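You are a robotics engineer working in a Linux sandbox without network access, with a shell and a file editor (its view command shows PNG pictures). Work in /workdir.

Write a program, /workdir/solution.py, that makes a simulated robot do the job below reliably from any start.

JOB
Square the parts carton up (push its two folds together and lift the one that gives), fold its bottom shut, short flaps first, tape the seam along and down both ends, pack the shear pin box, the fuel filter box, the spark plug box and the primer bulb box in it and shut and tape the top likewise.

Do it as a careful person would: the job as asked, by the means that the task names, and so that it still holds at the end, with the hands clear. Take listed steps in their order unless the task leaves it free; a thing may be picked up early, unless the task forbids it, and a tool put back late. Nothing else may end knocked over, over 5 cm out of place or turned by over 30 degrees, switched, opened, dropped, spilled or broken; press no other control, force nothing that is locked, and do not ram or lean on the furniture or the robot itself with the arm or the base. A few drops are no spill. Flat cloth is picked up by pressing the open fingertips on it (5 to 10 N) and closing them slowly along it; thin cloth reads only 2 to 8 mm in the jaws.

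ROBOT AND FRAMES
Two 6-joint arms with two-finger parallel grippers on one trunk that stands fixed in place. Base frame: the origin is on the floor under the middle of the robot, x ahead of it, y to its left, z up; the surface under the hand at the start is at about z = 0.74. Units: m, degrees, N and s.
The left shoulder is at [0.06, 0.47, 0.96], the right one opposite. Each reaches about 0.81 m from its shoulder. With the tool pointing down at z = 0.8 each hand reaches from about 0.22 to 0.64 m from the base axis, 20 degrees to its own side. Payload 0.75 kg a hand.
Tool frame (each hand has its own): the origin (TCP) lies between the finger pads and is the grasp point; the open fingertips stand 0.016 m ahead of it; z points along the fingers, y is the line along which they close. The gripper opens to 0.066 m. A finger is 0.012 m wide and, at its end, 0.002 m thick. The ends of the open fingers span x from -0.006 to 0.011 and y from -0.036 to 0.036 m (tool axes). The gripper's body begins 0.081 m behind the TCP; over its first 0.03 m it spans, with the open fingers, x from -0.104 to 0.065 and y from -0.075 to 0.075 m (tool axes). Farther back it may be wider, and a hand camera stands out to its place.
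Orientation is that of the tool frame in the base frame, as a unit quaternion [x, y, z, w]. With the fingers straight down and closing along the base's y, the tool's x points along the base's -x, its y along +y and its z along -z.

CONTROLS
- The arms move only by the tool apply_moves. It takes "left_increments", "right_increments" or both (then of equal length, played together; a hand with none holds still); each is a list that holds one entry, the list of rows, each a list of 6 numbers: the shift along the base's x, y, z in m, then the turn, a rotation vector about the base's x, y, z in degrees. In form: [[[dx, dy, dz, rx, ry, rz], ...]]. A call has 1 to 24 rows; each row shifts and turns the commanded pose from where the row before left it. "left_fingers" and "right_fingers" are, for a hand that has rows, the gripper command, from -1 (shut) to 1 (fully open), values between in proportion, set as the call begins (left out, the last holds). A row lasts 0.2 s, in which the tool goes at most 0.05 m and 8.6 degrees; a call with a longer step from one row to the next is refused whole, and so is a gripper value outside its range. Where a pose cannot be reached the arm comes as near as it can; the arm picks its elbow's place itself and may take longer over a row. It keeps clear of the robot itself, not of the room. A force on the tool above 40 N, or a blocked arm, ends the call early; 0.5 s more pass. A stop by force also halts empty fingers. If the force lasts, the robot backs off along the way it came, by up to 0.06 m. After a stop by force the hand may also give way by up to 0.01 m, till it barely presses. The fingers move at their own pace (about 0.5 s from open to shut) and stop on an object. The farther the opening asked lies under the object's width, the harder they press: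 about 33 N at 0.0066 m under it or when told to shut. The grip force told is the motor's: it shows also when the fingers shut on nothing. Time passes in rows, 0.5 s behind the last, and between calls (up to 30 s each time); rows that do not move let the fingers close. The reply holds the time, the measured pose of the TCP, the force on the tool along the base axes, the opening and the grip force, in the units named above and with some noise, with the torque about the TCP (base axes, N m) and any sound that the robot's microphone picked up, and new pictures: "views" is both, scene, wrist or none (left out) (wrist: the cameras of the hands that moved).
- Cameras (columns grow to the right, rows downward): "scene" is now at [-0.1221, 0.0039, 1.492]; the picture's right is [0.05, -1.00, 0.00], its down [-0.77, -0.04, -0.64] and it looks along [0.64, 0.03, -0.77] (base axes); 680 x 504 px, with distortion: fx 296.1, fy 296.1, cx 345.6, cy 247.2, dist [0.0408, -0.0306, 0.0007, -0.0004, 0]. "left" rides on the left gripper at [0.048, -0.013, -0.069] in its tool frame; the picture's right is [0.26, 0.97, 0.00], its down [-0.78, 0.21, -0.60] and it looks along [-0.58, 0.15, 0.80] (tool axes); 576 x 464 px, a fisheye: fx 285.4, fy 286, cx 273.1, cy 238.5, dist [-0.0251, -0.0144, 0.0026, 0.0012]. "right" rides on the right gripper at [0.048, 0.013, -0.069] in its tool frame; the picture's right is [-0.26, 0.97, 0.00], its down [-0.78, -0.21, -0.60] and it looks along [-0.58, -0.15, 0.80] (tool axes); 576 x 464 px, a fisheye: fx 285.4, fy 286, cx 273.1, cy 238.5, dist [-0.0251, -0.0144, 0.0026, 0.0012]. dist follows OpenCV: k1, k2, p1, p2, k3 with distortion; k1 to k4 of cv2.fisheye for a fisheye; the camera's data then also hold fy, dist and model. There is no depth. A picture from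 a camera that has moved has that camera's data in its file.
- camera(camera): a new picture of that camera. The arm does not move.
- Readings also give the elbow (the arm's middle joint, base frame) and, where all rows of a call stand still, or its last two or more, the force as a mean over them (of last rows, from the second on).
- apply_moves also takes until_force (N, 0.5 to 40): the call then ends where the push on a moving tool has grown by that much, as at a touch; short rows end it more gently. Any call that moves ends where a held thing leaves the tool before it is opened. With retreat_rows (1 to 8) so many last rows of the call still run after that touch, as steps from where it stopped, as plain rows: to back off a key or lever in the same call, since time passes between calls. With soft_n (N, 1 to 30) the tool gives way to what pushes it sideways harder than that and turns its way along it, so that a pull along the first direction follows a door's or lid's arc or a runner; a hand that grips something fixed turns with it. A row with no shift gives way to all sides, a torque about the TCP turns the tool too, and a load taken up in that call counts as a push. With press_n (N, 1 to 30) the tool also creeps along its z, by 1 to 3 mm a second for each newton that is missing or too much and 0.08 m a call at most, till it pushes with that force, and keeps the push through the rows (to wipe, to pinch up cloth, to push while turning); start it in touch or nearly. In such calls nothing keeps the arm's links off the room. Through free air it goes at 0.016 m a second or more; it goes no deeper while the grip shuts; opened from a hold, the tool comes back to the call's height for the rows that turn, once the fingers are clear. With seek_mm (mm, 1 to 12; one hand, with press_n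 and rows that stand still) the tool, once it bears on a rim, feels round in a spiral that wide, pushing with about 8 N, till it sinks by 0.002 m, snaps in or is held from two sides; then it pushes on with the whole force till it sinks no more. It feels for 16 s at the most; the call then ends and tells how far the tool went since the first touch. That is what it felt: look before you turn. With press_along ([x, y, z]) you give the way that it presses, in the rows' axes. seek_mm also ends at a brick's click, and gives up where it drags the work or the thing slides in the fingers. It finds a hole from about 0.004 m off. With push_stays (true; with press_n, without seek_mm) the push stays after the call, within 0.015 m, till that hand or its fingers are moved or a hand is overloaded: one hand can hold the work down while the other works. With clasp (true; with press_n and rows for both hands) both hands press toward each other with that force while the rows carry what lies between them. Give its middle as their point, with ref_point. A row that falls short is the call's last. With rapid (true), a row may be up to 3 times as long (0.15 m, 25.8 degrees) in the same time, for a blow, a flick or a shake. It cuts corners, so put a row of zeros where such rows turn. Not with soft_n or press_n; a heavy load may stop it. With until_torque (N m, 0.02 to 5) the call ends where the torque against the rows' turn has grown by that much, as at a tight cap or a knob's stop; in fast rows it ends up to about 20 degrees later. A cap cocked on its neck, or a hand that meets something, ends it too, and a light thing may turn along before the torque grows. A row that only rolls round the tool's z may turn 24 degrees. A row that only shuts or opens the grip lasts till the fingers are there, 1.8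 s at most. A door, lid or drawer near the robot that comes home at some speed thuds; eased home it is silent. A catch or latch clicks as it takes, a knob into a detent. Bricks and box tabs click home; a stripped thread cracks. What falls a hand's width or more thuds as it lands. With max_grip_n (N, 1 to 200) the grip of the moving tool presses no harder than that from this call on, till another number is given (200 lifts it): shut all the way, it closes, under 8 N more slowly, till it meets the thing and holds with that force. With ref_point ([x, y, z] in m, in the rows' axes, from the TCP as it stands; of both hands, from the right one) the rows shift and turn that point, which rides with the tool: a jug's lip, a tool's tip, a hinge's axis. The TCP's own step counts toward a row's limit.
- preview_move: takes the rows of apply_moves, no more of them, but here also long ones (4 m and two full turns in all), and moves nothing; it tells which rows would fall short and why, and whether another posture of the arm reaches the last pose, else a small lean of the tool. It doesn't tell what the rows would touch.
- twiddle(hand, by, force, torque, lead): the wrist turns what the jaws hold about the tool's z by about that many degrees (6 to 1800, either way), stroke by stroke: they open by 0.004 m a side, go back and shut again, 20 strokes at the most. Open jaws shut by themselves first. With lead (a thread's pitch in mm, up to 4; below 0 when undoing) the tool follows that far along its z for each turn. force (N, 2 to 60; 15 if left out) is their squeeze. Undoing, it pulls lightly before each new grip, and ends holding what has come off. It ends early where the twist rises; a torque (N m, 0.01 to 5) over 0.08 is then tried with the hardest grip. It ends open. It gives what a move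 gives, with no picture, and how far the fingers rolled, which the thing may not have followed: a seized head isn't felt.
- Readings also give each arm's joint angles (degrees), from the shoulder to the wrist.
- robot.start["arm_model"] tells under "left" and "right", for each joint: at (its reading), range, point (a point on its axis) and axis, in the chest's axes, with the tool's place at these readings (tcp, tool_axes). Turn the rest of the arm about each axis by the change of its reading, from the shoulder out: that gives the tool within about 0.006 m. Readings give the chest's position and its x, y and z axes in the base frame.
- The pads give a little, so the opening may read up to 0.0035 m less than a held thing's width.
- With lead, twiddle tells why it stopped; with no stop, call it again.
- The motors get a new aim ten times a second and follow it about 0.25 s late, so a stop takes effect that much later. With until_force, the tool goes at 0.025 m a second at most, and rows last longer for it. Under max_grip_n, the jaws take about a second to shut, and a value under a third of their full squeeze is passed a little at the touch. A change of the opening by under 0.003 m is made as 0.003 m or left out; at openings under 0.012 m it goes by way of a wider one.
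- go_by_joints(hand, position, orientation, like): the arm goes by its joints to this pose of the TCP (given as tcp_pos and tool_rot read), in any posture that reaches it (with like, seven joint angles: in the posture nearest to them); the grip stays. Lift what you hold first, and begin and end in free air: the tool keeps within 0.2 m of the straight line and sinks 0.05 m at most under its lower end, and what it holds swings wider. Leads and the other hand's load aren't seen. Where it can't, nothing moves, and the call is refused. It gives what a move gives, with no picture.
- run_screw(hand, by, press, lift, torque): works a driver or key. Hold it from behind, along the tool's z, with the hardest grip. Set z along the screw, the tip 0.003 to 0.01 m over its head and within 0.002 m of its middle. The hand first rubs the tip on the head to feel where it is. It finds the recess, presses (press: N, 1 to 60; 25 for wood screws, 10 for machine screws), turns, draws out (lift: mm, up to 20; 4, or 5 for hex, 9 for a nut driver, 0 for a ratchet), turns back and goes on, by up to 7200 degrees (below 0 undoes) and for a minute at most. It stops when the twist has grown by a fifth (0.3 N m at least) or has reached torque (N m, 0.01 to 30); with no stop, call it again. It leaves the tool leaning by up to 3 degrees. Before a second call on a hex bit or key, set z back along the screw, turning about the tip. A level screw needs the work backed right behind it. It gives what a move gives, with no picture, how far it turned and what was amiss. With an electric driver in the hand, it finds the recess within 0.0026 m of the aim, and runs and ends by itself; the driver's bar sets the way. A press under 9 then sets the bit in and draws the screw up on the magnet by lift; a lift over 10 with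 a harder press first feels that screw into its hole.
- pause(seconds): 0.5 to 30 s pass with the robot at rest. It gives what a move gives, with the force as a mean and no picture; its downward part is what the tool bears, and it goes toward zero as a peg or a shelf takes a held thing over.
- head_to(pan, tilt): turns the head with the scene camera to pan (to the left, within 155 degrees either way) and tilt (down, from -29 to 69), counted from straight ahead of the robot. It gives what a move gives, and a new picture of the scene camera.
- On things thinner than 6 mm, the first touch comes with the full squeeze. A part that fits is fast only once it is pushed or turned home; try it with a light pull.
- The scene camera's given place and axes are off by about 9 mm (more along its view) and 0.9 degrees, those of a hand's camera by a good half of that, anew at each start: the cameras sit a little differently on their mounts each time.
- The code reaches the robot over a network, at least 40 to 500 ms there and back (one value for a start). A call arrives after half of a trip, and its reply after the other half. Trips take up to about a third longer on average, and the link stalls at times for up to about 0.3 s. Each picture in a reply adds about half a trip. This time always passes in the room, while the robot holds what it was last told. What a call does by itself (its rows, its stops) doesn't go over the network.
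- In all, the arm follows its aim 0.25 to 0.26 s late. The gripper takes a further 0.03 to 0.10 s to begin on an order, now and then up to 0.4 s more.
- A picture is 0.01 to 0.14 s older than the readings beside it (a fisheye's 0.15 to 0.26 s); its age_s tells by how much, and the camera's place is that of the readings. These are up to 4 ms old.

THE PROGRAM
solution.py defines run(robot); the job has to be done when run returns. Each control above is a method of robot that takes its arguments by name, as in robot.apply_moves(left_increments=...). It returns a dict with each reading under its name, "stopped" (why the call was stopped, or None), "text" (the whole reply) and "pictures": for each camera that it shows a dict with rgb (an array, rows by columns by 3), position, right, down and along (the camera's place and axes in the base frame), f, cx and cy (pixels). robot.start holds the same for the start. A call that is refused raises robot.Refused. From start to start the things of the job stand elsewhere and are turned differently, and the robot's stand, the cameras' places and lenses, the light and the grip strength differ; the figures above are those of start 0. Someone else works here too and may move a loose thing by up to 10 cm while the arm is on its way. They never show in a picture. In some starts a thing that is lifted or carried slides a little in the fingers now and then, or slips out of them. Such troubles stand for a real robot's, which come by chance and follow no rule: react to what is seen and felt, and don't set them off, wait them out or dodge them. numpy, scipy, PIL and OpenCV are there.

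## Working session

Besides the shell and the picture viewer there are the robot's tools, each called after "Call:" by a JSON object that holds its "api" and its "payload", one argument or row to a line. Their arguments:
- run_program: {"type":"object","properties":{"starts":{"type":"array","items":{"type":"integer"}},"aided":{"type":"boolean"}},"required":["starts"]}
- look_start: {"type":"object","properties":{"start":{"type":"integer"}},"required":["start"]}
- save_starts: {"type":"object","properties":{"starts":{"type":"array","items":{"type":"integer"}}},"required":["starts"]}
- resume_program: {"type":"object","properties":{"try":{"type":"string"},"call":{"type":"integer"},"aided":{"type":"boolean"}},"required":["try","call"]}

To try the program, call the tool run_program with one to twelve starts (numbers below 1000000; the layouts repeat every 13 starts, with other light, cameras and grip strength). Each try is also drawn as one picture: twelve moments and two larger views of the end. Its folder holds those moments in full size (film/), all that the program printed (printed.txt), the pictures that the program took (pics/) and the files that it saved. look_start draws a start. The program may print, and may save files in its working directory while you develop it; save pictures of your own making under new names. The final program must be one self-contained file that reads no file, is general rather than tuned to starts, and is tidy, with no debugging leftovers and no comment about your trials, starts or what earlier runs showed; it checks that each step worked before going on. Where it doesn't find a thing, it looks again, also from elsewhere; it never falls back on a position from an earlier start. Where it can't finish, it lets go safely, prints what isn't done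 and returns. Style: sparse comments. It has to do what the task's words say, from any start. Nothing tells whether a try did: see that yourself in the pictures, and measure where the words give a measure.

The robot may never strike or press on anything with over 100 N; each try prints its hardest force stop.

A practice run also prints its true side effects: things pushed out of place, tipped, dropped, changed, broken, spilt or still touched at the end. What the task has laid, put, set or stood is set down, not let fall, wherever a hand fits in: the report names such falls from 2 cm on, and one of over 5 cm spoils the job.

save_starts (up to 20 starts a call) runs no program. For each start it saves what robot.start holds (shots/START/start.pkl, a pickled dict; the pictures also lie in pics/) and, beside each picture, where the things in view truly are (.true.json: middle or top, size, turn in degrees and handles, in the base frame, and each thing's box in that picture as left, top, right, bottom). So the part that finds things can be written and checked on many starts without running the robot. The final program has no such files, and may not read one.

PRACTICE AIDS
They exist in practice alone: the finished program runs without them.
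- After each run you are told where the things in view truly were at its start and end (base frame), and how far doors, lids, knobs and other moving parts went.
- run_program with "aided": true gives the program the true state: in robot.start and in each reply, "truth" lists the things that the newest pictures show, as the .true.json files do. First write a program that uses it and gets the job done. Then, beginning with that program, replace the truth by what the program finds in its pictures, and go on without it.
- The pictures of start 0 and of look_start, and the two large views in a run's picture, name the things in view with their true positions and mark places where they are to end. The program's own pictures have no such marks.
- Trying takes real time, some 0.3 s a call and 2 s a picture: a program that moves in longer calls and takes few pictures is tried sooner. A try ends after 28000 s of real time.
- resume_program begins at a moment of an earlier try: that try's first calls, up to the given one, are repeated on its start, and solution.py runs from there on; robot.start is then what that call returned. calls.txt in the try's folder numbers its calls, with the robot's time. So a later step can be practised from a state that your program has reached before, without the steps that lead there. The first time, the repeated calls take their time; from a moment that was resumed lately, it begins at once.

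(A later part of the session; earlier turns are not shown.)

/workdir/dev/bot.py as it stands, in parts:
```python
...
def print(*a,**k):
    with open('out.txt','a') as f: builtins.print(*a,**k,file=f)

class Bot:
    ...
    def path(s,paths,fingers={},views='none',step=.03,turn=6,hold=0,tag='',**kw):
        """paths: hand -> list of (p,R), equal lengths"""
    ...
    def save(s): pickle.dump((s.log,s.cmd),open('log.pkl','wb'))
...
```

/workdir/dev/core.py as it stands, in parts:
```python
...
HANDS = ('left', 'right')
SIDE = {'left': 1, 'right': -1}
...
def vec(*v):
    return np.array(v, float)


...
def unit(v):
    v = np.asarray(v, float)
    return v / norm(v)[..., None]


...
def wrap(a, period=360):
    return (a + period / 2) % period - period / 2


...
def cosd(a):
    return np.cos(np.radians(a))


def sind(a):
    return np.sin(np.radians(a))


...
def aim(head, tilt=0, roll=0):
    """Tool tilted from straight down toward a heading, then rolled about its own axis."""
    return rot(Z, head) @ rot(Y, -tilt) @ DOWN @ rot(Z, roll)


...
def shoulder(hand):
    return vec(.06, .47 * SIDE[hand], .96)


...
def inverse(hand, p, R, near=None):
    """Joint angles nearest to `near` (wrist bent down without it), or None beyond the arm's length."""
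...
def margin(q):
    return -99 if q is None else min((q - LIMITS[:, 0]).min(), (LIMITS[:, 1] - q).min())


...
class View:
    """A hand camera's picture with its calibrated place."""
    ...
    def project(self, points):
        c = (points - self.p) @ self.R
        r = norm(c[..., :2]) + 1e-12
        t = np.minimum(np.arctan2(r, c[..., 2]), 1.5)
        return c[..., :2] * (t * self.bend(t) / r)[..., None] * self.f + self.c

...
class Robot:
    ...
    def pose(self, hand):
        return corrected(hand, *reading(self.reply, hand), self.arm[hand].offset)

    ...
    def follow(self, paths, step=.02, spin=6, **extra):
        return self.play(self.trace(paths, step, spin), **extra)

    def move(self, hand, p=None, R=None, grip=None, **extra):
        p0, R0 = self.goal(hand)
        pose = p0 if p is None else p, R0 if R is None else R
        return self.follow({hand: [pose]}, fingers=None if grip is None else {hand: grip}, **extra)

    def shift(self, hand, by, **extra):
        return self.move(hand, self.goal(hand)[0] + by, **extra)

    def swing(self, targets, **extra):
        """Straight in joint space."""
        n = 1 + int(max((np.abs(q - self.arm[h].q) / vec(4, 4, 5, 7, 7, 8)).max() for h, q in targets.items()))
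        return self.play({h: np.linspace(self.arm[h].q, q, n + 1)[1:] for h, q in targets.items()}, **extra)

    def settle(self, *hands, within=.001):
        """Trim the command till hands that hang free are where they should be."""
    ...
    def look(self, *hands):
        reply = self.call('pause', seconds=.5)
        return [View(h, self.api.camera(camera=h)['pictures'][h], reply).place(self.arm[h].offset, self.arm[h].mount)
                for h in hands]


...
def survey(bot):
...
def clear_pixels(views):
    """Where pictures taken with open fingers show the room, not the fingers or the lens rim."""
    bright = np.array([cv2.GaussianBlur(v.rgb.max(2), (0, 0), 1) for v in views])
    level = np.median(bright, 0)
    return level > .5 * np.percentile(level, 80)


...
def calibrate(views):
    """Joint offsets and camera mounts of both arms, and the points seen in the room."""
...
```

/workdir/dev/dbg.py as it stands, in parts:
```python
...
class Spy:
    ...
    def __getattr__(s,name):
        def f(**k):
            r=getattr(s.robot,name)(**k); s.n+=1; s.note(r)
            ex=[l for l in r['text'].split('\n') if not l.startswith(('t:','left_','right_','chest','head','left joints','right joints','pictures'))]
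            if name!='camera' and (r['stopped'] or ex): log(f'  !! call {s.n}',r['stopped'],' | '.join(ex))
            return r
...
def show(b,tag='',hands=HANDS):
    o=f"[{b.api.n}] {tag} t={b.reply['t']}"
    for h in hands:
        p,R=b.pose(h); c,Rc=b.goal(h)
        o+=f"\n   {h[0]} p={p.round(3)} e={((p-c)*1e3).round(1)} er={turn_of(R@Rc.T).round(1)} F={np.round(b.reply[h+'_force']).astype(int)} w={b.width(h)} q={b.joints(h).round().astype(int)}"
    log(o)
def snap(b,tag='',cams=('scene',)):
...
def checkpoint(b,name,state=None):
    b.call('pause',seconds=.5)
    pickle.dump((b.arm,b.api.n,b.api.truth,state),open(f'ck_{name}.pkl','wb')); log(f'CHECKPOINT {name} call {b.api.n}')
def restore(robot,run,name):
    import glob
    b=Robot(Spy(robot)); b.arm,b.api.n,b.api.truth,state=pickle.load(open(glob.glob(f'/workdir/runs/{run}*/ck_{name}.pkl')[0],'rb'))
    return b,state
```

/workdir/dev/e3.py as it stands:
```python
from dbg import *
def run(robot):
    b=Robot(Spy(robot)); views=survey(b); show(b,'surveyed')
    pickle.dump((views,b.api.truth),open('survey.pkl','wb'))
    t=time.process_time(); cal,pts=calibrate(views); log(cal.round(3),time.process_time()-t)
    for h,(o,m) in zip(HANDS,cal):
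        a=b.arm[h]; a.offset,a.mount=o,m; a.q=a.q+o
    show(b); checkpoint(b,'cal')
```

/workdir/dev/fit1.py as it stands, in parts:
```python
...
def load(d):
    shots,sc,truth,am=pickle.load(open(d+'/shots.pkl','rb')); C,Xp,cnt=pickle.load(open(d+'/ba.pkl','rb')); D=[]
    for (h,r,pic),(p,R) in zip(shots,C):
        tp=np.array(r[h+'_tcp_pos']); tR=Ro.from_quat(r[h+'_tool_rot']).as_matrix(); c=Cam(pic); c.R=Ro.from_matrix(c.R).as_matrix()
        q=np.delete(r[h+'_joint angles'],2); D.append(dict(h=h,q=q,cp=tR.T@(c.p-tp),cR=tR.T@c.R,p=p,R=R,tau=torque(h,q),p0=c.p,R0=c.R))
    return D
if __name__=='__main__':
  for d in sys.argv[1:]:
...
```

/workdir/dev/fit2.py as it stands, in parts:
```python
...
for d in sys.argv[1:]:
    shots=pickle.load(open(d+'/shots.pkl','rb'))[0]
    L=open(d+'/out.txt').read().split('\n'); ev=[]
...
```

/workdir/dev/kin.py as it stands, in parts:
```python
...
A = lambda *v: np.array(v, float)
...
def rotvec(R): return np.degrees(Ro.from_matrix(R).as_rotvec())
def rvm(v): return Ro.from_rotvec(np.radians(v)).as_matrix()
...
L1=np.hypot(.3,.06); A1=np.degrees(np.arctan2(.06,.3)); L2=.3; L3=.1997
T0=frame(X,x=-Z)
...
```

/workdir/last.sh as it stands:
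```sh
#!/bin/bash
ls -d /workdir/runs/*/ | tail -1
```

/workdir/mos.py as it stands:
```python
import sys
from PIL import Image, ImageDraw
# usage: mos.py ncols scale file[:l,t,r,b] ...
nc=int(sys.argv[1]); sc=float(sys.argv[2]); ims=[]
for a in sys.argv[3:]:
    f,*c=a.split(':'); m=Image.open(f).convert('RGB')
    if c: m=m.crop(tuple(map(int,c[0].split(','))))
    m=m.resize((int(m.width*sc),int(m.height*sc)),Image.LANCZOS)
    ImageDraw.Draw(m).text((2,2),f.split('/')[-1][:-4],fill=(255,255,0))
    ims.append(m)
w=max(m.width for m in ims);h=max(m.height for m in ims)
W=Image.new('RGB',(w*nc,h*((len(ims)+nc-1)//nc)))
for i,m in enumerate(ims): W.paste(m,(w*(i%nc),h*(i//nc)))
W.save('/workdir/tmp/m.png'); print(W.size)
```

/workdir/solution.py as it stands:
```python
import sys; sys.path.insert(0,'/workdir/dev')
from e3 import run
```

Call:
{"api": "run_program", "payload": {
  "starts": [0],
  "aided": true
}}

```text
start 0: the program ran to its end; ended at 67 s after 46 calls; force stops 0; side effects: none; picture: runs/009_start0/film.png
truly, at the start (base frame, m): shear pin box middle [0.334, -0.263, 0.752], turned -90.0 degrees; parts carton inside top [0.304, 0.028, 0.813], turned -89.0 degrees; fuel filter box middle [0.548, 0.179, 0.758], turned 134.0 degrees; spark plug box middle [0.325, 0.206, 0.753], turned 172.0 degrees; primer bulb box middle [0.612, -0.16, 0.756], turned -104.0 degrees; parts carton back wall middle [0.348, -0.111, 0.751], turned to 178.0 degrees (shut 90.0, open 0.0); parts carton back bottom flap middle [0.264, -0.112, 0.751], turned to 0.0 degrees (shut 90.0, open 0.0); parts carton back top flap middle [0.431, -0.11, 0.751], turned to 0.0 degrees (shut 90.0, open 0.0); parts carton left wall middle [0.346, 0.059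, 0.748], turned to 2.0 degrees (shut 90.0, open 0.0); parts carton left bottom flap middle [0.266, 0.058, 0.748], turned to 0.0 degrees (shut 90.0, open 0.0); parts carton front bottom flap middle [0.262, 0.028, 0.742], turned to 0.0 degrees (shut 90.0, open 0.0); parts carton front top flap middle [0.43, 0.03, 0.742], turned to 0.0 degrees (shut 90.0, open 0.0); parts carton left top flap middle [0.426, 0.06, 0.748], turned to 0.0 degrees (shut 90.0, open 0.0); red tape gun middle [0.445, -0.406, 0.769], turned 10.0 degrees
truly, at the end (base frame, m): parts carton middle [0.346, 0.029, 0.742], turned -89.0 degrees; shear pin box middle [0.334, -0.263, 0.752], turned -90.0 degrees; parts carton inside top [0.304, 0.028, 0.813], turned -89.0 degrees; fuel filter box middle [0.548, 0.179, 0.758], turned 134.0 degrees; spark plug box middle [0.325, 0.206, 0.753], turned 172.0 degrees; primer bulb box middle [0.612, -0.16, 0.756], turned -104.0 degrees; red tape gun middle [0.445, -0.406, 0.769], turned 10.0 degrees; parts carton back top flap middle [0.431, -0.11, 0.751], turned to 0.0 degrees (shut 90.0, open 0.0); parts carton back wall middle [0.348, -0.111, 0.751], turned to 178.0 degrees (shut 90.0, open 0.0); parts carton back bottom flap middle [0.264, -0.112, 0.751], turned to 0.0 degrees (shut 90.0, open 0.0); parts carton left top flap middle [0.426, 0.06, 0.748], turned to 0.0 degrees (shut 90.0, open 0.0); parts carton left wall middle [0.346, 0.059, 0.748], turned to 2.0 degrees (shut 90.0, open 0.0); parts carton left bottom flap middle [0.266, 0.058, 0.748], turned to 0.0 degrees (shut 90.0, open 0.0); parts carton front top flap middle [0.43, 0.03, 0.742], turned to 0.0 degrees (shut 90.0, open 0.0); parts carton front bottom flap middle [0.262, 0.028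, 0.742], turned to 0.0 degrees (shut 90.0, open 0.0)
truly, parts that move: parts carton back wall turns from 90 (shut) to 0 (open) degrees: 178 at the start, 178 to 178 on the way, 178 at the end; parts carton back bottom flap turns from 90 (shut) to 0 (open) degrees: 0 at the start, 0 to 0 on the way, 0 at the end; parts carton back top flap turns from 90 (shut) to 0 (open) degrees: 0 at the start, 0 to 0 on the way, 0 at the end; parts carton left wall turns from 90 (shut) to 0 (open) degrees: 2 at the start, 2 to 2 on the way, 2 at the end; parts carton left bottom flap turns from 90 (shut) to 0 (open) degrees: 0 at the start, 0 to 0 on the way, 0 at the end; parts carton front bottom flap turns from 90 (shut) to 0 (open) degrees: 0 at the start, 0 to 0 on the way, 0 at the end; parts carton front top flap turns from 90 (shut) to 0 (open) degrees: 0 at the start, 0 to 0 on the way, 0 at the end; parts carton left top flap turns from 90 (shut) to 0 (open) degrees: 0 at the start, 0 to 0 on the way, 0 at the end
```

```bash
cd $(/workdir/last.sh); cat out.txt; tail -2 calls.txt; cd /workdir/dev; cat > chk.py <<'EOF'
import sys
from dbg import *
from PIL import Image
views,T=pickle.load(open(sys.argv[1]+'/survey.pkl','rb')); cal,pts=calibrate(views)
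res=.001; xs=np.arange(.72,.15,-res); ys=np.arange(.45,-.6,-res); out=[]
for z in (.752,):
    P=np.stack(np.broadcast_arrays(xs[:,None],ys[None,:],z),-1); S=[]
    for v in views:
        m=cv2.erode(clear_pixels([w for w in views if w.hand==v.hand]).astype(np.uint8),np.ones((7,7))); u=v.project(P).astype(np.float32)
        im=cv2.remap(v.rgb,u,None,cv2.INTER_LINEAR).astype(np.float32); im[cv2.remap(m,u,None,cv2.INTER_NEAREST)==0]=np.nan; S.append(im)
    o=np.nan_to_num(np.nanmedian(S,0)).astype(np.uint8).copy()
    px=lambda p:(int(round((.45-p[1])/res)),int(round((.72-p[0])/res)))
    t=T['left wall']; c=np.array(t['pivot']); a=np.array(T['back wall']['pivot']); d=unit(c-a); n=np.cross(d,Z)
    for e in (c+d*.14,a):
        for s in (-1,1): cv2.circle(o,px(e+s*n*.118),3,(255,0,255))
    for k,t in T.items():
        if 'box' in k: cv2.circle(o,px(t['centre']),3,(255,0,255))
    Image.fromarray(o).save('../tmp/a.png')
EOF
python3 chk.py $(/workdir/last.sh) 2>&1 | tail -3
```

```text
[45] surveyed t=62.0
   l p=[0.4   0.32  1.061] e=[0.1 0.1 1.4] er=[-0.1 -0.2  0. ] F=[-1  0  0] w=0.066 q=[ 26  16  71  -4 113 -10]
   r p=[ 0.4   -0.322  1.06 ] e=[ 0.3 -1.5 -0.1] er=[ 0.  -0.1 -0. ] F=[-2 -2 -3] w=0.066 q=[ 25  16  71  -4 113 -10]
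[[[ 0.296 -0.139 -0.671  0.991 -1.852  1.749]
  [ 0.003  0.002 -0.005 -0.342  0.42  -0.086]]

 [[-1.845 -0.289 -0.211  3.664  0.838 -3.411]
  [-0.007  0.009  0.001  0.147  0.406 -0.171]]] 4.034561686
[45]  t=62.0
   l p=[0.405 0.312 1.063] e=[0.1 0.1 1.4] er=[-0.1 -0.2  0. ] F=[-1  0  0] w=0.066 q=[ 26  16  70  -3 111  -9]
   r p=[ 0.398 -0.323  1.063] e=[ 0.3 -1.5 -0.1] er=[ 0.  -0.1 -0. ] F=[-2 -2 -3] w=0.066 q=[ 23  15  71   0 113 -14]
CHECKPOINT cal call 46
45 62.4 s camera
46 67.4 s pause
```

View /workdir/tmp/a.png

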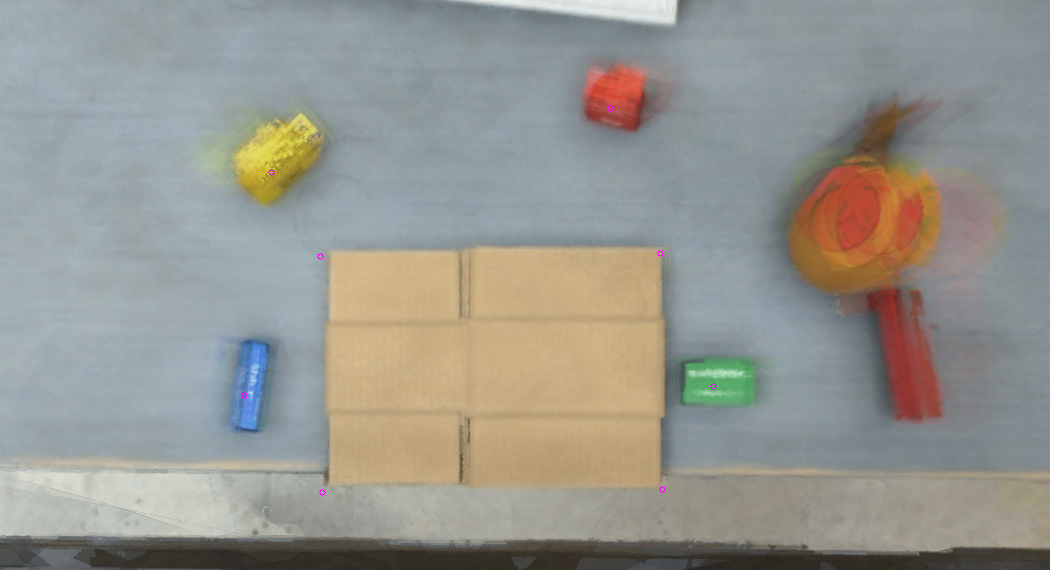

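```bash
cd /workdir/dev; cat > chk2.py <<'EOF'
import sys
from dbg import *
def load(d):
    if os.path.exists(d+'/survey.pkl'): return pickle.load(open(d+'/survey.pkl','rb'))
    shots,sc,truth,am=pickle.load(open(d+'/shots.pkl','rb'))
    return [View(h,p,r) for h,r,p in shots],{k.replace('parts carton ',''):v for k,v in truth.items()}
def mosaic(views,z,xs,ys):
    P=np.stack(np.broadcast_arrays(xs[:,None],ys[None,:],z),-1); S=[]
    M={h:cv2.erode(clear_pixels([w for w in views if w.hand==h]).astype(np.uint8),np.ones((7,7))) for h in HANDS}
    for v in views:
        u=v.project(P).astype(np.float32)
        im=cv2.remap(v.rgb,u,None,cv2.INTER_LINEAR).astype(np.float32); im[cv2.remap(M[v.hand],u,None,cv2.INTER_NEAREST)==0]=np.nan; S.append(im)
    return np.array(S)
if __name__=='__main__':
  import warnings; warnings.simplefilter('ignore')
  for d in sys.argv[1:]:
    views,T=load(d); cal,pts=calibrate(views); print(d,cal[:,0].round(2).tolist(),(cal[:,1]*vec(1e3,1e3,1e3,1,1,1)).round(1).tolist())
    on=(abs(pts[:,0]-.347)<.11)&(abs(pts[:,1]+.11)<.09); print('  carton z',np.median(pts[on,2]),on.sum())
    on=(abs(pts[:,0]-.55)<.15)&(abs(pts[:,1])<.5)&(pts[:,2]<.745)&(pts[:,2]>.72); print('  table z',np.percentile(pts[on,2],[25,50,75]),on.sum())
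    xs=np.arange(.2,.5,.001); ys=np.arange(-.24,.16,.001)
    o=np.nanmedian(mosaic(views,.752,xs,ys),0); m=((o[...,0]-o[...,2])>35).astype(np.uint8); m=cv2.morphologyEx(m,cv2.MORPH_OPEN,np.ones((25,25)))
    (a,b),sz,an=cv2.minAreaRect(cv2.findNonZero(m)); print('  ',xs[0]+b*.001,ys[0]+a*.001,sz,an)
EOF
python3 chk2.py ../runs/009_start0 ../runs/006_start0 ../runs/006_start13
```

```text
../runs/009_start0 [[0.3, -0.14, -0.67, 0.99, -1.85, 1.75], [-1.84, -0.29, -0.21, 3.66, 0.84, -3.41]] [[2.6, 1.8, -4.9, -0.3, 0.4, -0.1], [-6.8, 8.5, 0.7, 0.1, 0.4, -0.2]]
  carton z 0.7508890526103742 2
  table z [0.7397 0.7412 0.7427] 2
   0.3524999847412109 -0.044999999999999984 (238.99996948242188, 337.99993896484375) 90.0
../runs/006_start0 [[0.24, -0.29, -0.64, 1.0, -1.8, 1.71], [-1.89, -0.57, -0.08, 3.63, 0.95, -3.43]] [[3.8, 1.7, -7.3, -0.3, 0.4, -0.1], [-6.1, 8.6, -0.6, 0.2, 0.3, -0.3]]
  carton z 0.7601487976910548 4
  table z [0.7434 0.7439 0.7448] 5
   0.35299998474121097 -0.04700003051757812 (343.99993896484375, 241.99996948242188) 0.0
../runs/006_start13 [[0.37, -0.34, -0.63, 0.97, -1.77, 1.35], [-2.04, -0.54, -0.16, 3.61, 0.98, -3.63]] [[-0.1, 3.6, -7.3, 0.1, -0.3, 0.0], [-7.1, -2.3, 2.9, 0.3, 0.7, -0.1]]
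  carton z 0.7608991284465271 3
  table z [0.7408 0.7408 0.7408] 1
   0.35250000000000004 -0.04749999999999999 (243.0, 345.0) 90.0
```

```bash
cd /workdir/dev; cat > fit4.py <<'EOF'
from fit1 import *
import core
rt=core.rot
def fkx(h,q,e):
    s=SIDE[h]; B=rvm([e[0],e[1],0]); R=B@rt(Z,-s*q[0]); S=shoulder(h)+e[2:5]*1e-3
    R2=R@rt(X,e[11])@rt(Y,q[1]+A1); E=S+R@A(e[5],e[6],0)*1e-3+R2[:,2]*(L1+e[7]*1e-3)
    R3=R2@rt(Z,e[12])@rt(X,e[13])@rt(Y,q[2]-90-A1); W=E+R3@A(L2+e[8]*1e-3,0,e[9]*1e-3)
    R5=R3@rt(X,-s*q[3])@rt(Z,e[14])@rt(Y,q[4])@rt(Z,e[15]); R6=R5@rt(X,-s*q[5])@T0
    return W+R6[:,2]*L3+R5@A(0,e[10],e[16])*1e-3,R6
Ds=[load(d) for d in sys.argv[1:]]
names='tx ty bx by bz sr sl L1 L2 eoff wy a1 a2 a3 a4 a5 wz'.split()
for tag,se,ss in (('base',np.zeros(17),0),('scale',np.zeros(17),1),('len',A(0,0,0,0,0,0,0,3,3,0,0,0,0,0,0,0,0),0),('all',A(.5,.5,3,3,3,3,3,3,3,3,3,.5,.5,.5,.5,.5,3),0)):
    def res(x,raw=False):
        out=[]; e=x[:34].reshape(2,17); sn=x[34:58].reshape(2,2,6); pr=[x[:58]]
        for D,g in zip(Ds,x[58:].reshape(len(Ds),-1)):
            G=rvm(g[:3]); pr.append((g[7:].reshape(2,-1)/np.r_[[5]*6,[5]*3,[.5]*3]).ravel())
            for k in D:
                i=int(k['h']=='right'); y=g[7:].reshape(2,-1)[i]
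                q=k['q']+y[:6]+ss*(sn[i,0]*np.sin(np.radians(k['q']))+sn[i,1]*np.cos(np.radians(k['q'])))*.5
                p,R=fkx(k['h'],q,e[i]*se); p2=p+R@(k['cp']+y[6:9]*1e-3); R2=R@rvm(y[9:12])@k['cR']
                c=A(.4,0,.9); out.append(np.r_[(c+G@(k['p']-c)*(1+g[6]/100)+g[3:6]*1e-3-p2)*1e3,rotvec(G@k['R']@R2.T)*6])
        return np.array(out) if raw else np.r_[np.ravel(out)*2,np.concatenate(pr)]
    s=least_squares(res,np.zeros(58+31*len(Ds)),loss='soft_l1',f_scale=2,max_nfev=7); o=res(s.x,True)
    print(tag,'med mm',np.median(abs(o[:,:3]),0).round(2),'deg',(np.median(abs(o[:,3:]),0)/6).round(3),'gauge',s.x[58:65].round(1))
    if se.any():
        for e in s.x[:34].reshape(2,17)*se: print('   ',' '.join(f'{n}={v:.2f}' for n,v in zip(names,e) if v))
    if ss: print(s.x[34:58].reshape(4,6).round(2)*.5)
EOF
time python3 fit4.py ../runs/006_start0 ../runs/006_start13
```

```text
base med mm [3.93 6.28 2.83] deg [0.466 0.171 0.114] gauge [-0.  -0.1  0.8 -0.1 -0.  -0.1  4.5]
scale med mm [3.14 4.36 2.25] deg [0.223 0.221 0.138] gauge [ 0.2 -0.   1.1 -0.1 -0.1 -0.4  6.3]
[[-0.205 -0.305 -0.325  0.14  -0.32   0.05 ]
 [ 0.605 -0.32   0.415  0.29   0.115  0.08 ]
 [-0.575 -0.23  -0.28   0.49   0.25  -0.135]
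 [ 0.365  0.095  0.55   0.97   0.045  0.045]]
len med mm [4.24 6.15 2.83] deg [0.458 0.196 0.118] gauge [-0.1 -0.1  0.9 -0.1  0.  -0.   4.4]
    L1=-1.25 L2=-1.41
    L1=0.93 L2=1.17
all med mm [4.31 4.76 2.33] deg [0.168 0.118 0.14 ] gauge [-0.  -0.1  1.2 -0.2  0.  -0.1  4.8]
    tx=-0.06 ty=0.01 bx=2.57 by=-4.60 bz=0.42 sr=-0.34 sl=-2.82 L1=-2.60 L2=-3.47 eoff=1.63 wy=-2.88 a1=0.16 a2=-0.10 a3=-0.33 a4=0.04 a5=-0.14 wz=-1.77
    tx=-0.06 ty=-0.17 bx=2.00 by=5.63 bz=0.36 sr=0.82 sl=2.69 L1=-0.66 L2=-0.58 eoff=1.17 wy=2.00 a1=0.34 a2=-0.09 a3=0.42 a4=0.07 a5=0.66 wz=-1.25
real	2m18.681s
user	2m20.835s
sys	0m0.095s
```

```bash
cd /workdir/dev; cat > e4.py <<'EOF'
from dbg import *
OFF=vec(.0055,-.005,0)
def jgo(b,h,p,R,**k):
    q=inverse(h,p,R); assert margin(q)>0,(h,p,q); b.swing({h:q},**k)
def carry(b,h,name,to):
    t=b.api.truth[name]; c=np.array(t['centre'])+OFF; hd=-SIDE[h]*30; hd=hd+wrap(t['yaw']-hd,180)
    R=aim(hd); jgo(b,h,c+Z*.1,R,fingers={h:1}); b.move(h,c+Z*.04); b.settle(h); b.move(h,vec(c[0],c[1],.762)); show(b,'at',[h])
    b.move(h,grip=-1,max_grip_n=10,hold=6); show(b,'grip',[h]); b.shift(h,Z*.06); snap(b,'held',[h])
    b.move(h,vec(*to,.82)); b.move(h,vec(*to,.763)); b.move(h,grip=1,hold=3,max_grip_n=200); b.shift(h,Z*.12)
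def run(robot):
    b,_=restore(robot,'009','cal')
    carry(b,'right','shear pin box',(.53,-.27)); carry(b,'left','spark plug box',(.5,.32))
    checkpoint(b,'clear')
    c=vec(.3525,-.046,.74); RL,RR=aim(-90,45),aim(90,40)
    tcp=lambda tip,R: tip-R@vec(-.006,0,.016)
    l=c+Y*.169+Z*.009; r=c-Y*.169+Z*.0085
    b.swing({'left':inverse('left',tcp(l,RL)+vec(0,.02,.08),RL),'right':inverse('right',tcp(r,RR)+vec(0,-.02,.08),RR)})
    b.follow({'left':[(tcp(l,RL)+vec(0,.012,.008),RL)],'right':[(tcp(r,RR)+vec(0,-.012,.008),RR)]}); b.settle(*HANDS); show(b,'above')
    b.follow({'left':[(tcp(l,RL)+vec(0,.012,-.001),RL)],'right':[(tcp(r,RR)+vec(0,-.012,-.001),RR)]},step=.005); show(b,'down'); snap(b,'down',('scene','left','right'))
    b.follow({'left':[(tcp(l,RL)+vec(0,-.005,-.001),RL)],'right':[(tcp(r,RR)+vec(0,.005,-.001),RR)]},step=.005); show(b,'push'); snap(b,'push',('scene','left','right'))
    for a in (6,12,20,30,45,60,75,90):
        p=r+Y*(.14*(1-cosd(a))+.005)+Z*(.14*(sind(a)-sind(2))-.001)
        b.move('right',tcp(p,RR),step=.005); show(b,f'a{a}'); snap(b,f'a{a}')
    checkpoint(b,'sq')
EOF
sed -i 's/e3/e4/' ../solution.py
```

```text
(no output)
```

Call:
{"api": "resume_program", "payload": {
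  "try": "009_start0",
  "call": 46,
  "aided": true
}}

```text
start 0: the program ran to its end; ended at 150 s after 55 calls; force stops 1, the hardest at 44 N; side effects: none; picture: runs/010_start0/film.png
truly, at the start (base frame, m): shear pin box middle [0.334, -0.263, 0.752], turned -90.0 degrees; parts carton inside top [0.304, 0.028, 0.813], turned -89.0 degrees; fuel filter box middle [0.548, 0.179, 0.758], turned 134.0 degrees; spark plug box middle [0.325, 0.206, 0.753], turned 172.0 degrees; primer bulb box middle [0.612, -0.16, 0.756], turned -104.0 degrees; parts carton back wall middle [0.348, -0.111, 0.751], turned to 178.0 degrees (shut 90.0, open 0.0); parts carton back bottom flap middle [0.264, -0.112, 0.751], turned to 0.0 degrees (shut 90.0, open 0.0); parts carton back top flap middle [0.431, -0.11, 0.751], turned to 0.0 degrees (shut 90.0, open 0.0); parts carton left wall middle [0.346, 0.059, 0.748], turned to 2.0 degrees (shut 90.0, open 0.0); parts carton left bottom flap middle [0.266, 0.058, 0.748], turned to 0.0 degrees (shut 90.0, open 0.0); parts carton front bottom flap middle [0.262, 0.028, 0.742], turned to 0.0 degrees (shut 90.0, open 0.0); parts carton front top flap middle [0.43, 0.03, 0.742], turned to 0.0 degrees (shut 90.0, open 0.0); parts carton left top flap middle [0.426, 0.06, 0.748], turned to 0.0 degrees (shut 90.0, open 0.0); red tape gun middle [0.445, -0.406, 0.769], turned 10.0 degrees
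truly, at the end (base frame, m): shear pin box middle [0.351, -0.314, 0.752], turned -91.0 degrees; parts carton inside top [0.304, 0.028, 0.813], turned -89.0 degrees; fuel filter box middle [0.548, 0.179, 0.758], turned 134.0 degrees; spark plug box middle [0.325, 0.206, 0.753], turned 172.0 degrees; primer bulb box middle [0.612, -0.16, 0.756], turned -104.0 degrees; parts carton left wall middle [0.346, 0.059, 0.748], turned to 2.0 degrees (shut 90.0, open 0.0); parts carton left top flap middle [0.426, 0.06, 0.748], turned to 0.0 degrees (shut 90.0, open 0.0); parts carton left bottom flap middle [0.266, 0.058, 0.748], turned to 0.0 degrees (shut 90.0, open 0.0); parts carton back wall middle [0.348, -0.111, 0.751], turned to 178.0 degrees (shut 90.0, open 0.0); parts carton front top flap middle [0.43, 0.03, 0.742], turned to 0.0 degrees (shut 90.0, open 0.0); parts carton front bottom flap middle [0.262, 0.028, 0.742], turned to 0.0 degrees (shut 90.0, open 0.0); parts carton back top flap middle [0.431, -0.11, 0.751], turned to 0.0 degrees (shut 90.0, open 0.0); parts carton back bottom flap middle [0.264, -0.112, 0.751], turned to 0.0 degrees (shut 90.0, open 0.0); red tape gun middle [0.445, -0.406, 0.769], turned 10.0 degrees
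truly, parts that move: parts carton back wall turns from 90 (shut) to 0 (open) degrees: 178 at the start, 178 to 178 on the way, 178 at the end; parts carton back bottom flap turns from 90 (shut) to 0 (open) degrees: 0 at the start, 0 to 0 on the way, 0 at the end; parts carton back top flap turns from 90 (shut) to 0 (open) degrees: 0 at the start, 0 to 0 on the way, 0 at the end; parts carton left wall turns from 90 (shut) to 0 (open) degrees: 2 at the start, 2 to 2 on the way, 2 at the end; parts carton left bottom flap turns from 90 (shut) to 0 (open) degrees: 0 at the start, 0 to 0 on the way, 0 at the end; parts carton front bottom flap turns from 90 (shut) to 0 (open) degrees: 0 at the start, 0 to 0 on the way, 0 at the end; parts carton front top flap turns from 90 (shut) to 0 (open) degrees: 0 at the start, 0 to 0 on the way, 0 at the end; parts carton left top flap turns from 90 (shut) to 0 (open) degrees: 0 at the start, 0 to 0 on the way, 0 at the end
```

```bash
cd $(/workdir/last.sh); cat out.txt | cut -c1-200; tail -1 calls.txt; python3 /workdir/mos.py 3 .9 s*_push_left.png s*_push_right.png s*_push_scene.png:180,100,560,400 s*_a20_scene.png:180,100,560,400 s*_a45_scene.png:180,100,560,400 s*_a90_scene.png:180,100,560,400
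```

```text
[50] at t=75.0
   r p=[ 0.338 -0.269  0.763] e=[-1.9 -1.4  1.1] er=[ 0.1  0.1 -0. ] F=[-4 -4  0] w=0.066 q=[ 36  24 122   0  34 -54]
[51] grip t=77.6
   r p=[ 0.337 -0.27   0.761] e=[-2.1 -1.7 -1.1] er=[-0.   0.1 -0. ] F=[-2 -1 -2] w=0.03 q=[ 36  24 122   0  34 -54]
   [53] held bbf=0 btf=0 bw=178 fbf=0 ftf=0 lbf=0 ltf=0 lw=2 rbf=-0 | inside [0.304, 0.028, 0.813] y-89.0 t | red tape gun [0.445, -0.406, 0.769] y10.0 t0
[63] at t=98.3
   l p=[0.331 0.201 0.762] e=[0.5 0.3 0.4] er=[-0.  -0.  -0.3] F=[-1  1 -1] w=0.066 q=[ 45  28 113   0  39  36]
[64] grip t=100.4
   l p=[0.33  0.201 0.761] e=[-0.1  0.4 -1. ] er=[ 0.2 -0.1 -0.2] F=[ 0  2 -2] w=0.039 q=[ 45  28 113   0  39  37]
   [66] held bbf=0 btf=0 bw=178 fbf=0 ftf=0 lbf=0 ltf=0 lw=2 rbf=-0 | carton [0.346, 0.029, 0.742] y-89.0 t0 | inside [0.304, 0.028, 0.813] y-89.0 t | red tape gun [0.445, -0.406, 0.769] y10.0 t0
CHECKPOINT clear call 71
[76] above t=123.1
   l p=[0.353 0.15  0.764] e=[ 0.1 -0.2 -0.6] er=[-0.1  0.2 -0.1] F=[-1 -1 -1] w=0.066 q=[  31   34  121   93   37 -143]
   r p=[ 0.352 -0.242  0.765] e=[-0.7 -0.5 -0.1] er=[-0.  -0.   0.1] F=[-2 -1  0] w=0.066 q=[  19   28  129   81   38 -145]
[77] down t=124.6
   l p=[0.353 0.15  0.762] e=[ 0.5 -0.1  6.7] er=[-0.7 -0.1 -0.1] F=[-6 12 14] w=0.066 q=[  31   34  121   94   38 -145]
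   r p=[ 0.352 -0.242  0.76 ] e=[-0.2 -0.1  3.9] er=[ 0.3 -0.3  0.1] F=[-6 -4  9] w=0.066 q=[  19   30  129   82   38 -147]
   [80] down bbf=0 btf=0 bw=178 fbf=0 ftf=0 lbf=0 ltf=0 lw=2 rbf=-0 rw=2 | carton [0.346, 0.029, 0.742] y-89.0 t0 | inside [0.304, 0.028, 0.813] y-89.0 t | red tape gun [0.445, -0.406, 0.769] y10.0 t0
  !! call 81 stopped in row 3 (left hand): the force on the tool passed its limit at 44 N (the readings are from after the stop); the commanded pose is now the measured one stops so far: 1, the hardes
[81] push t=126.8
   l p=[0.354 0.15  0.762] e=[-0.1  0.1  0.3] er=[-0.1  0.   0.1] F=[-1  1  5] w=0.066 q=[  31   34  121   94   38 -145]
   r p=[ 0.353 -0.241  0.76 ] e=[-0.5 -0.2 -0.1] er=[-0.1  0.1 -0.1] F=[-1 -3  6] w=0.066 q=[  19   30  129   83   38 -147]
   [84] push bbf=0 btf=0 bw=178 fbf=0 ftf=0 lbf=0 ltf=0 lw=2 rbf=-0 rw=2 | inside [0.304, 0.028, 0.813] y-89.0 t | red tape gun [0.445, -0.406, 0.769] y10.0 t0
  !! call 85 None stops so far: 1, the hardest at 44 N
[85] a6 t=129.7
   l p=[0.353 0.15  0.762] e=[-0.3  0.1  0.4] er=[-0.   0.1 -0. ] F=[1 0 1] w=0.066 q=[  31   34  121   94   38 -145]
   r p=[ 0.351 -0.225  0.763] e=[-1.2 -0.8 -2.9] er=[-0.2  0.3 -0.3] F=[ 2  0 -3] w=0.066 q=[  22   29  128   84   37 -144]
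   [86] a6 bbf=0 btf=0 bw=178 fbf=0 ftf=0 lbf=0 ltf=0 lw=2 rbf=-0 rw=2 | inside [0.304, 0.028, 0.813] y-89.0 t | red tape gun [0.445, -0.406, 0.769] y10.0 t0
  !! call 87 None stops so far: 1, the hardest at 44 N
[87] a12 t=131.7
   l p=[0.353 0.15  0.762] e=[-0.3  0.1  0.4] er=[-0.  -0.   0.1] F=[1 0 1] w=0.066 q=[  31   34  121   94   38 -145]
   r p=[ 0.352 -0.222  0.777] e=[-0.1 -0.5 -2.9] er=[-0.2  0.1  0. ] F=[ 2  2 -3] w=0.066 q=[  22   27  128   81   37 -140]
   [88] a12 bbf=0 btf=0 bw=178 fbf=0 ftf=0 lbf=0 ltf=0 lw=2 rbf=-0 rw=2 | inside [0.304, 0.028, 0.813] y-89.0 t | red tape gun [0.445, -0.406, 0.769] y10.0 t0
  !! call 89 None stops so far: 1, the hardest at 44 N
[89] a20 t=133.9
   l p=[0.353 0.15  0.762] e=[-0.3  0.1  0.4] er=[-0.  -0.   0.1] F=[ 2 -1  1] w=0.066 q=[  31   34  121   94   38 -145]
   r p=[ 0.351 -0.218  0.796] e=[-1.3 -1.5 -2.6] er=[-0.2  0.3  0. ] F=[-3  0 -1] w=0.066 q=[  23   23  128   76   38 -134]
   [90] a20 bbf=0 btf=0 bw=178 fbf=0 ftf=0 lbf=0 ltf=0 lw=2 rbf=-0 rw=2 | inside [0.304, 0.028, 0.813] y-89.0 t | red tape gun [0.445, -0.406, 0.769] y10.0 t0
  !! call 91 None stops so far: 1, the hardest at 44 N
[91] a30 t=136.3
   l p=[0.353 0.15  0.762] e=[-0.3  0.1  0.4] er=[-0.  -0.1  0. ] F=[1 0 0] w=0.066 q=[  31   34  121   94   38 -145]
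   r p=[ 0.351 -0.207  0.817] e=[-1.1 -0.9 -3.6] er=[-0.2  0.5  0.1] F=[ 1  1 -3] w=0.066 q=[  25   20  127   72   38 -127]
   [92] a30 bbf=0 btf=0 bw=178 fbf=0 ftf=0 lbf=0 ltf=0 lw=2 rbf=-0 rw=2 | inside [0.304, 0.028, 0.813] y-89.0 t | red tape gun [0.445, -0.406, 0.769] y10.0 t0
  !! call 93 None stops so far: 1, the hardest at 44 N
[93] a45 t=139.3
   l p=[0.353 0.15  0.762] e=[-0.3  0.1  0.5] er=[-0.  -0.1  0. ] F=[0 0 1] w=0.066 q=[  31   34  121   94   38 -145]
   r p=[ 0.352 -0.186  0.847] e=[-0.8 -1.6 -3.2] er=[-0.3  0.5 -0.2] F=[ 0 -1 -3] w=0.066 q=[  28   16  125   67   38 -116]
   [94] a45 bbf=0 btf=0 bw=178 fbf=0 ftf=0 lbf=0 ltf=0 lw=2 rbf=-0 rw=2 | inside [0.304, 0.028, 0.813] y-89.0 t | red tape gun [0.445, -0.406, 0.769] y10.0 t0
  !! call 95 None stops so far: 1, the hardest at 44 N
[95] a60 t=142.3
   l p=[0.353 0.15  0.762] e=[-0.3  0.1  0.5] er=[-0.  -0.1  0. ] F=[1 0 0] w=0.066 q=[  31   34  121   94   38 -145]
   r p=[ 0.351 -0.156  0.87 ] e=[-1.  -1.6 -2.5] er=[0.  0.2 0.1] F=[ 2  0 -1] w=0.066 q=[  32   15  121   62   38 -107]
   [96] a60 bbf=0 btf=0 bw=178 fbf=0 ftf=0 lbf=0 ltf=0 lw=2 rbf=-0 rw=2 | inside [0.304, 0.028, 0.813] y-89.0 t | red tape gun [0.445, -0.406, 0.769] y10.0 t0
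  !! call 97 None stops so far: 1, the hardest at 44 N
[97] a75 t=145.3
   l p=[0.353 0.15  0.762] e=[-0.3  0.1  0.5] er=[-0.  -0.1  0. ] F=[0 0 1] w=0.066 q=[  31   34  121   94   38 -145]
   r p=[ 0.353 -0.123  0.883] e=[ 0.2 -2.2 -3.6] er=[-0.4  0.4 -0.1] F=[-1 -2 -1] w=0.066 q=[ 37  16 115  58  37 -97]
   [98] a75 bbf=0 btf=0 bw=178 fbf=0 ftf=0 lbf=0 ltf=0 lw=2 rbf=-0 rw=2 | inside [0.304, 0.028, 0.813] y-89.0 t | red tape gun [0.445, -0.406, 0.769] y10.0 t0
  !! call 99 None stops so far: 1, the hardest at 44 N
[99] a90 t=148.3
   l p=[0.353 0.15  0.762] e=[-0.3  0.1  0.5] er=[-0.  -0.1 -0.1] F=[0 0 1] w=0.066 q=[  31   34  121   94   38 -145]
   r p=[ 0.352 -0.088  0.888] e=[-0.3 -3.3 -3.4] er=[-0.4  0.4  0.1] F=[-1 -2 -2] w=0.066 q=[ 41  18 110  55  36 -90]
   [100] a90 bbf=0 btf=0 bw=178 fbf=0 ftf=0 lbf=0 ltf=0 lw=2 rbf=-0 rw=2 | inside [0.304, 0.028, 0.813] y-89.0 t | red tape gun [0.445, -0.406, 0.769] y10.0 t0
  !! call 101 None stops so far: 1, the hardest at 44 N
CHECKPOINT sq call 101
101 149.8 s pauseTraceback (most recent call last):
  File "/workdir/mos.py", line 6, in <module>
    f,*c=a.split(':'); m=Image.open(f).convert('RGB')
                         ~~~~~~~~~~^^^
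    fp = builtins.open(filename, "rb")
FileNotFoundError: [Errno 2] No such file or directory: 's*_push_scene.png'
```

View /workdir/tmp/m.png

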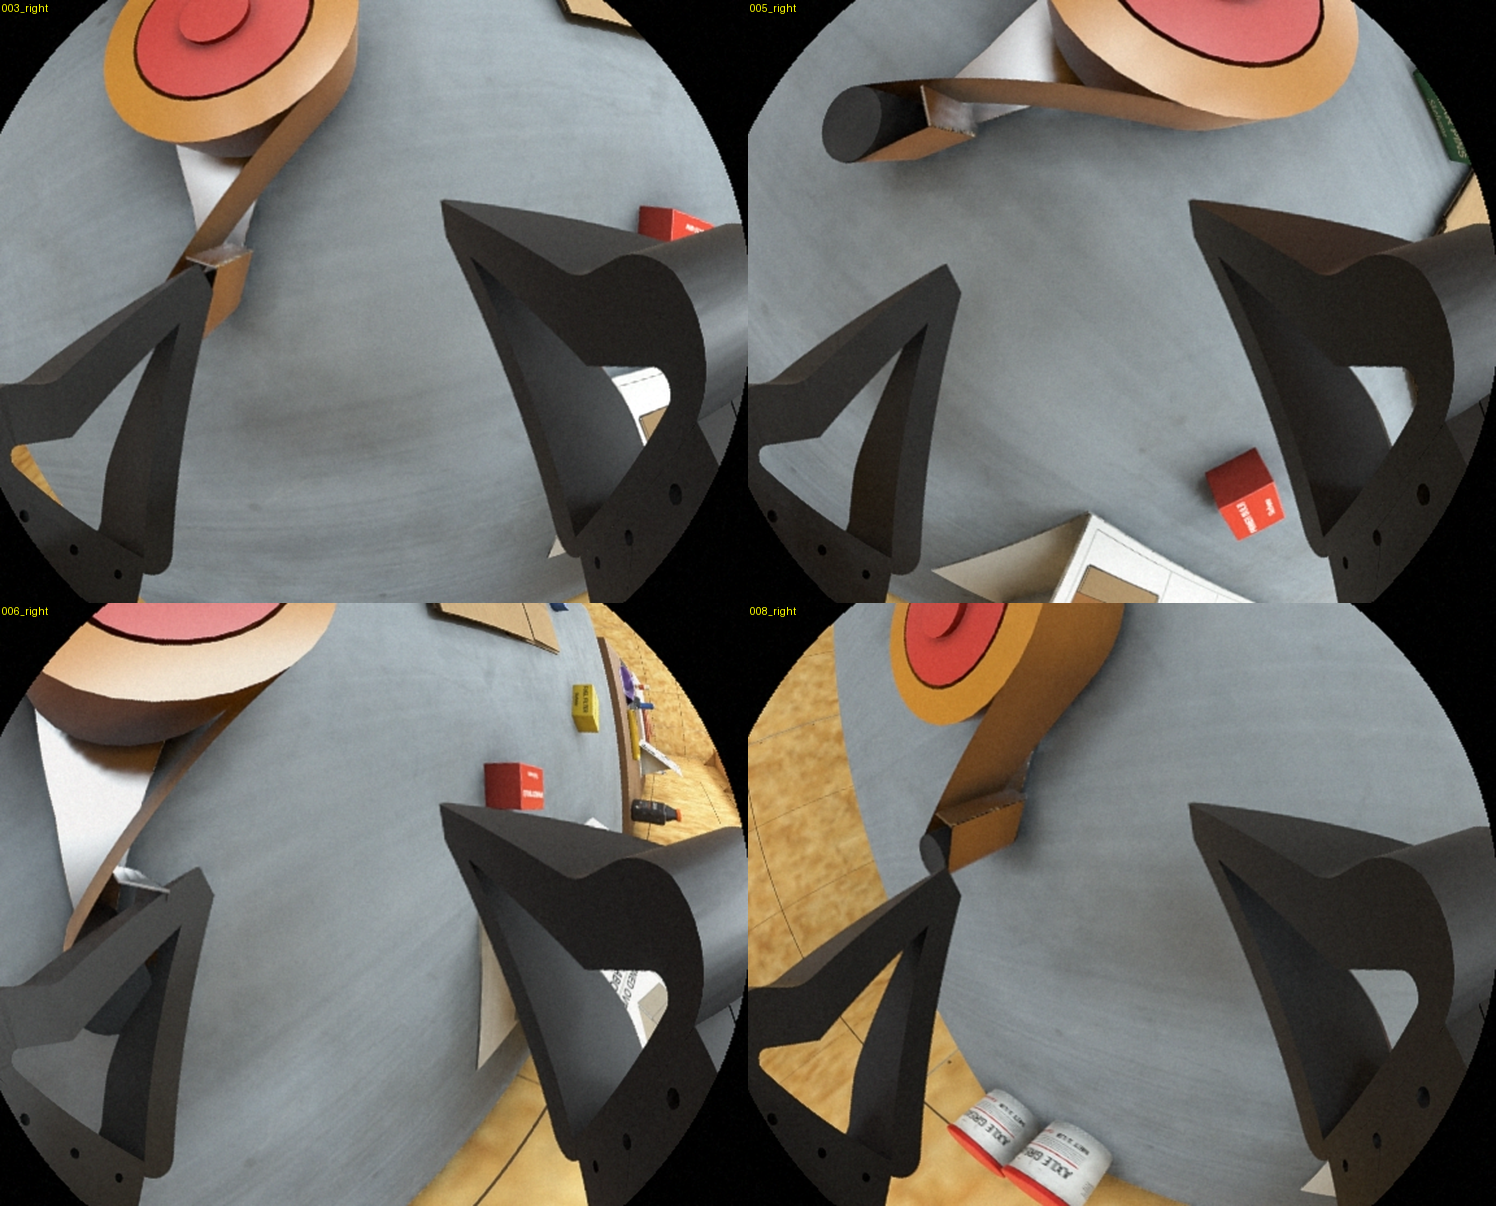

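```bash
cd /workdir; sed -i "s/f,\*c=a.split(':'); /f,*c=a.split(':'); f=sorted(__import__('glob').glob(f))[-1]; /; s/^nc=/import os; os.path.exists('\/workdir\/tmp\/m.png') and os.remove('\/workdir\/tmp\/m.png')\nnc=/" mos.py
cd $(./last.sh); python3 /workdir/mos.py 3 .9 s*_down_left.png s*_down_right.png 's*_push_scene.png:180,100,560,400'
```

```text
(1554, 417)
```

View /workdir/tmp/m.png

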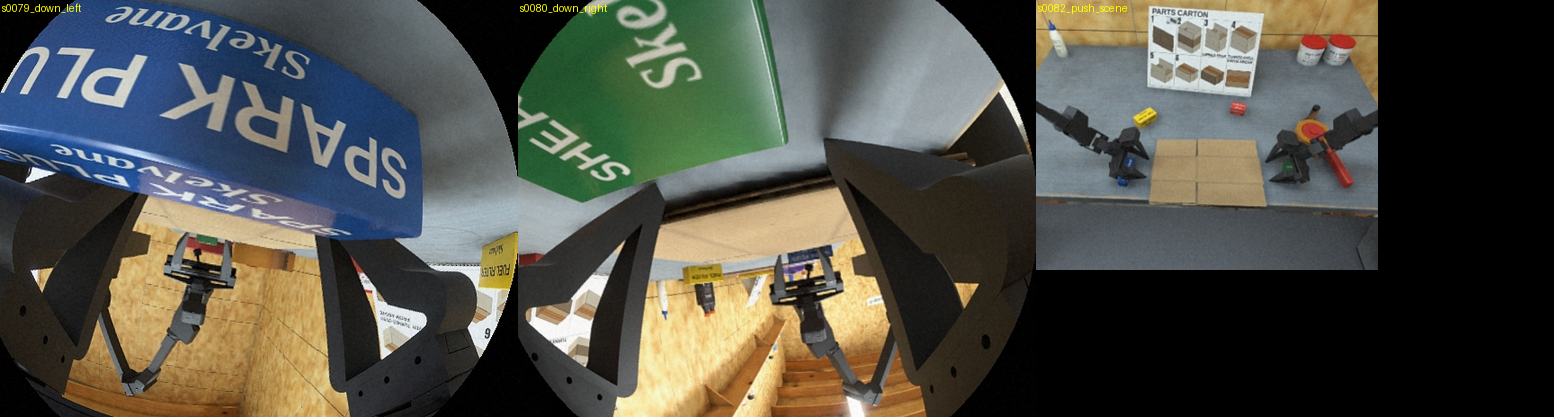

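```bash
cd /workdir/dev; sed -i "s/'right joints','pictures'))\]/'right joints','pictures','stops so far'))]/" dbg.py; cat > e5.py <<'EOF'
from dbg import *
def run(robot):
    b,_=restore(robot,'009','cal'); out=[]
    b.swing({'left':inverse('left',vec(.36,.12,.98),aim(0)),'right':inverse('right',vec(.36,-.10,1.04),aim(90,75))})
    for hd,g in ((0,1),(-90,1),(-90,-1)):
        b.move('left',R=aim(hd),grip=g,hold=4); v=b.look('right','left'); out.append((v[0],b.pose('left'),v[1]))
    pickle.dump(out,open('hand.pkl','wb'))
EOF
sed -i 's/e4/e5/' ../solution.py
```

```text
(no output)
```

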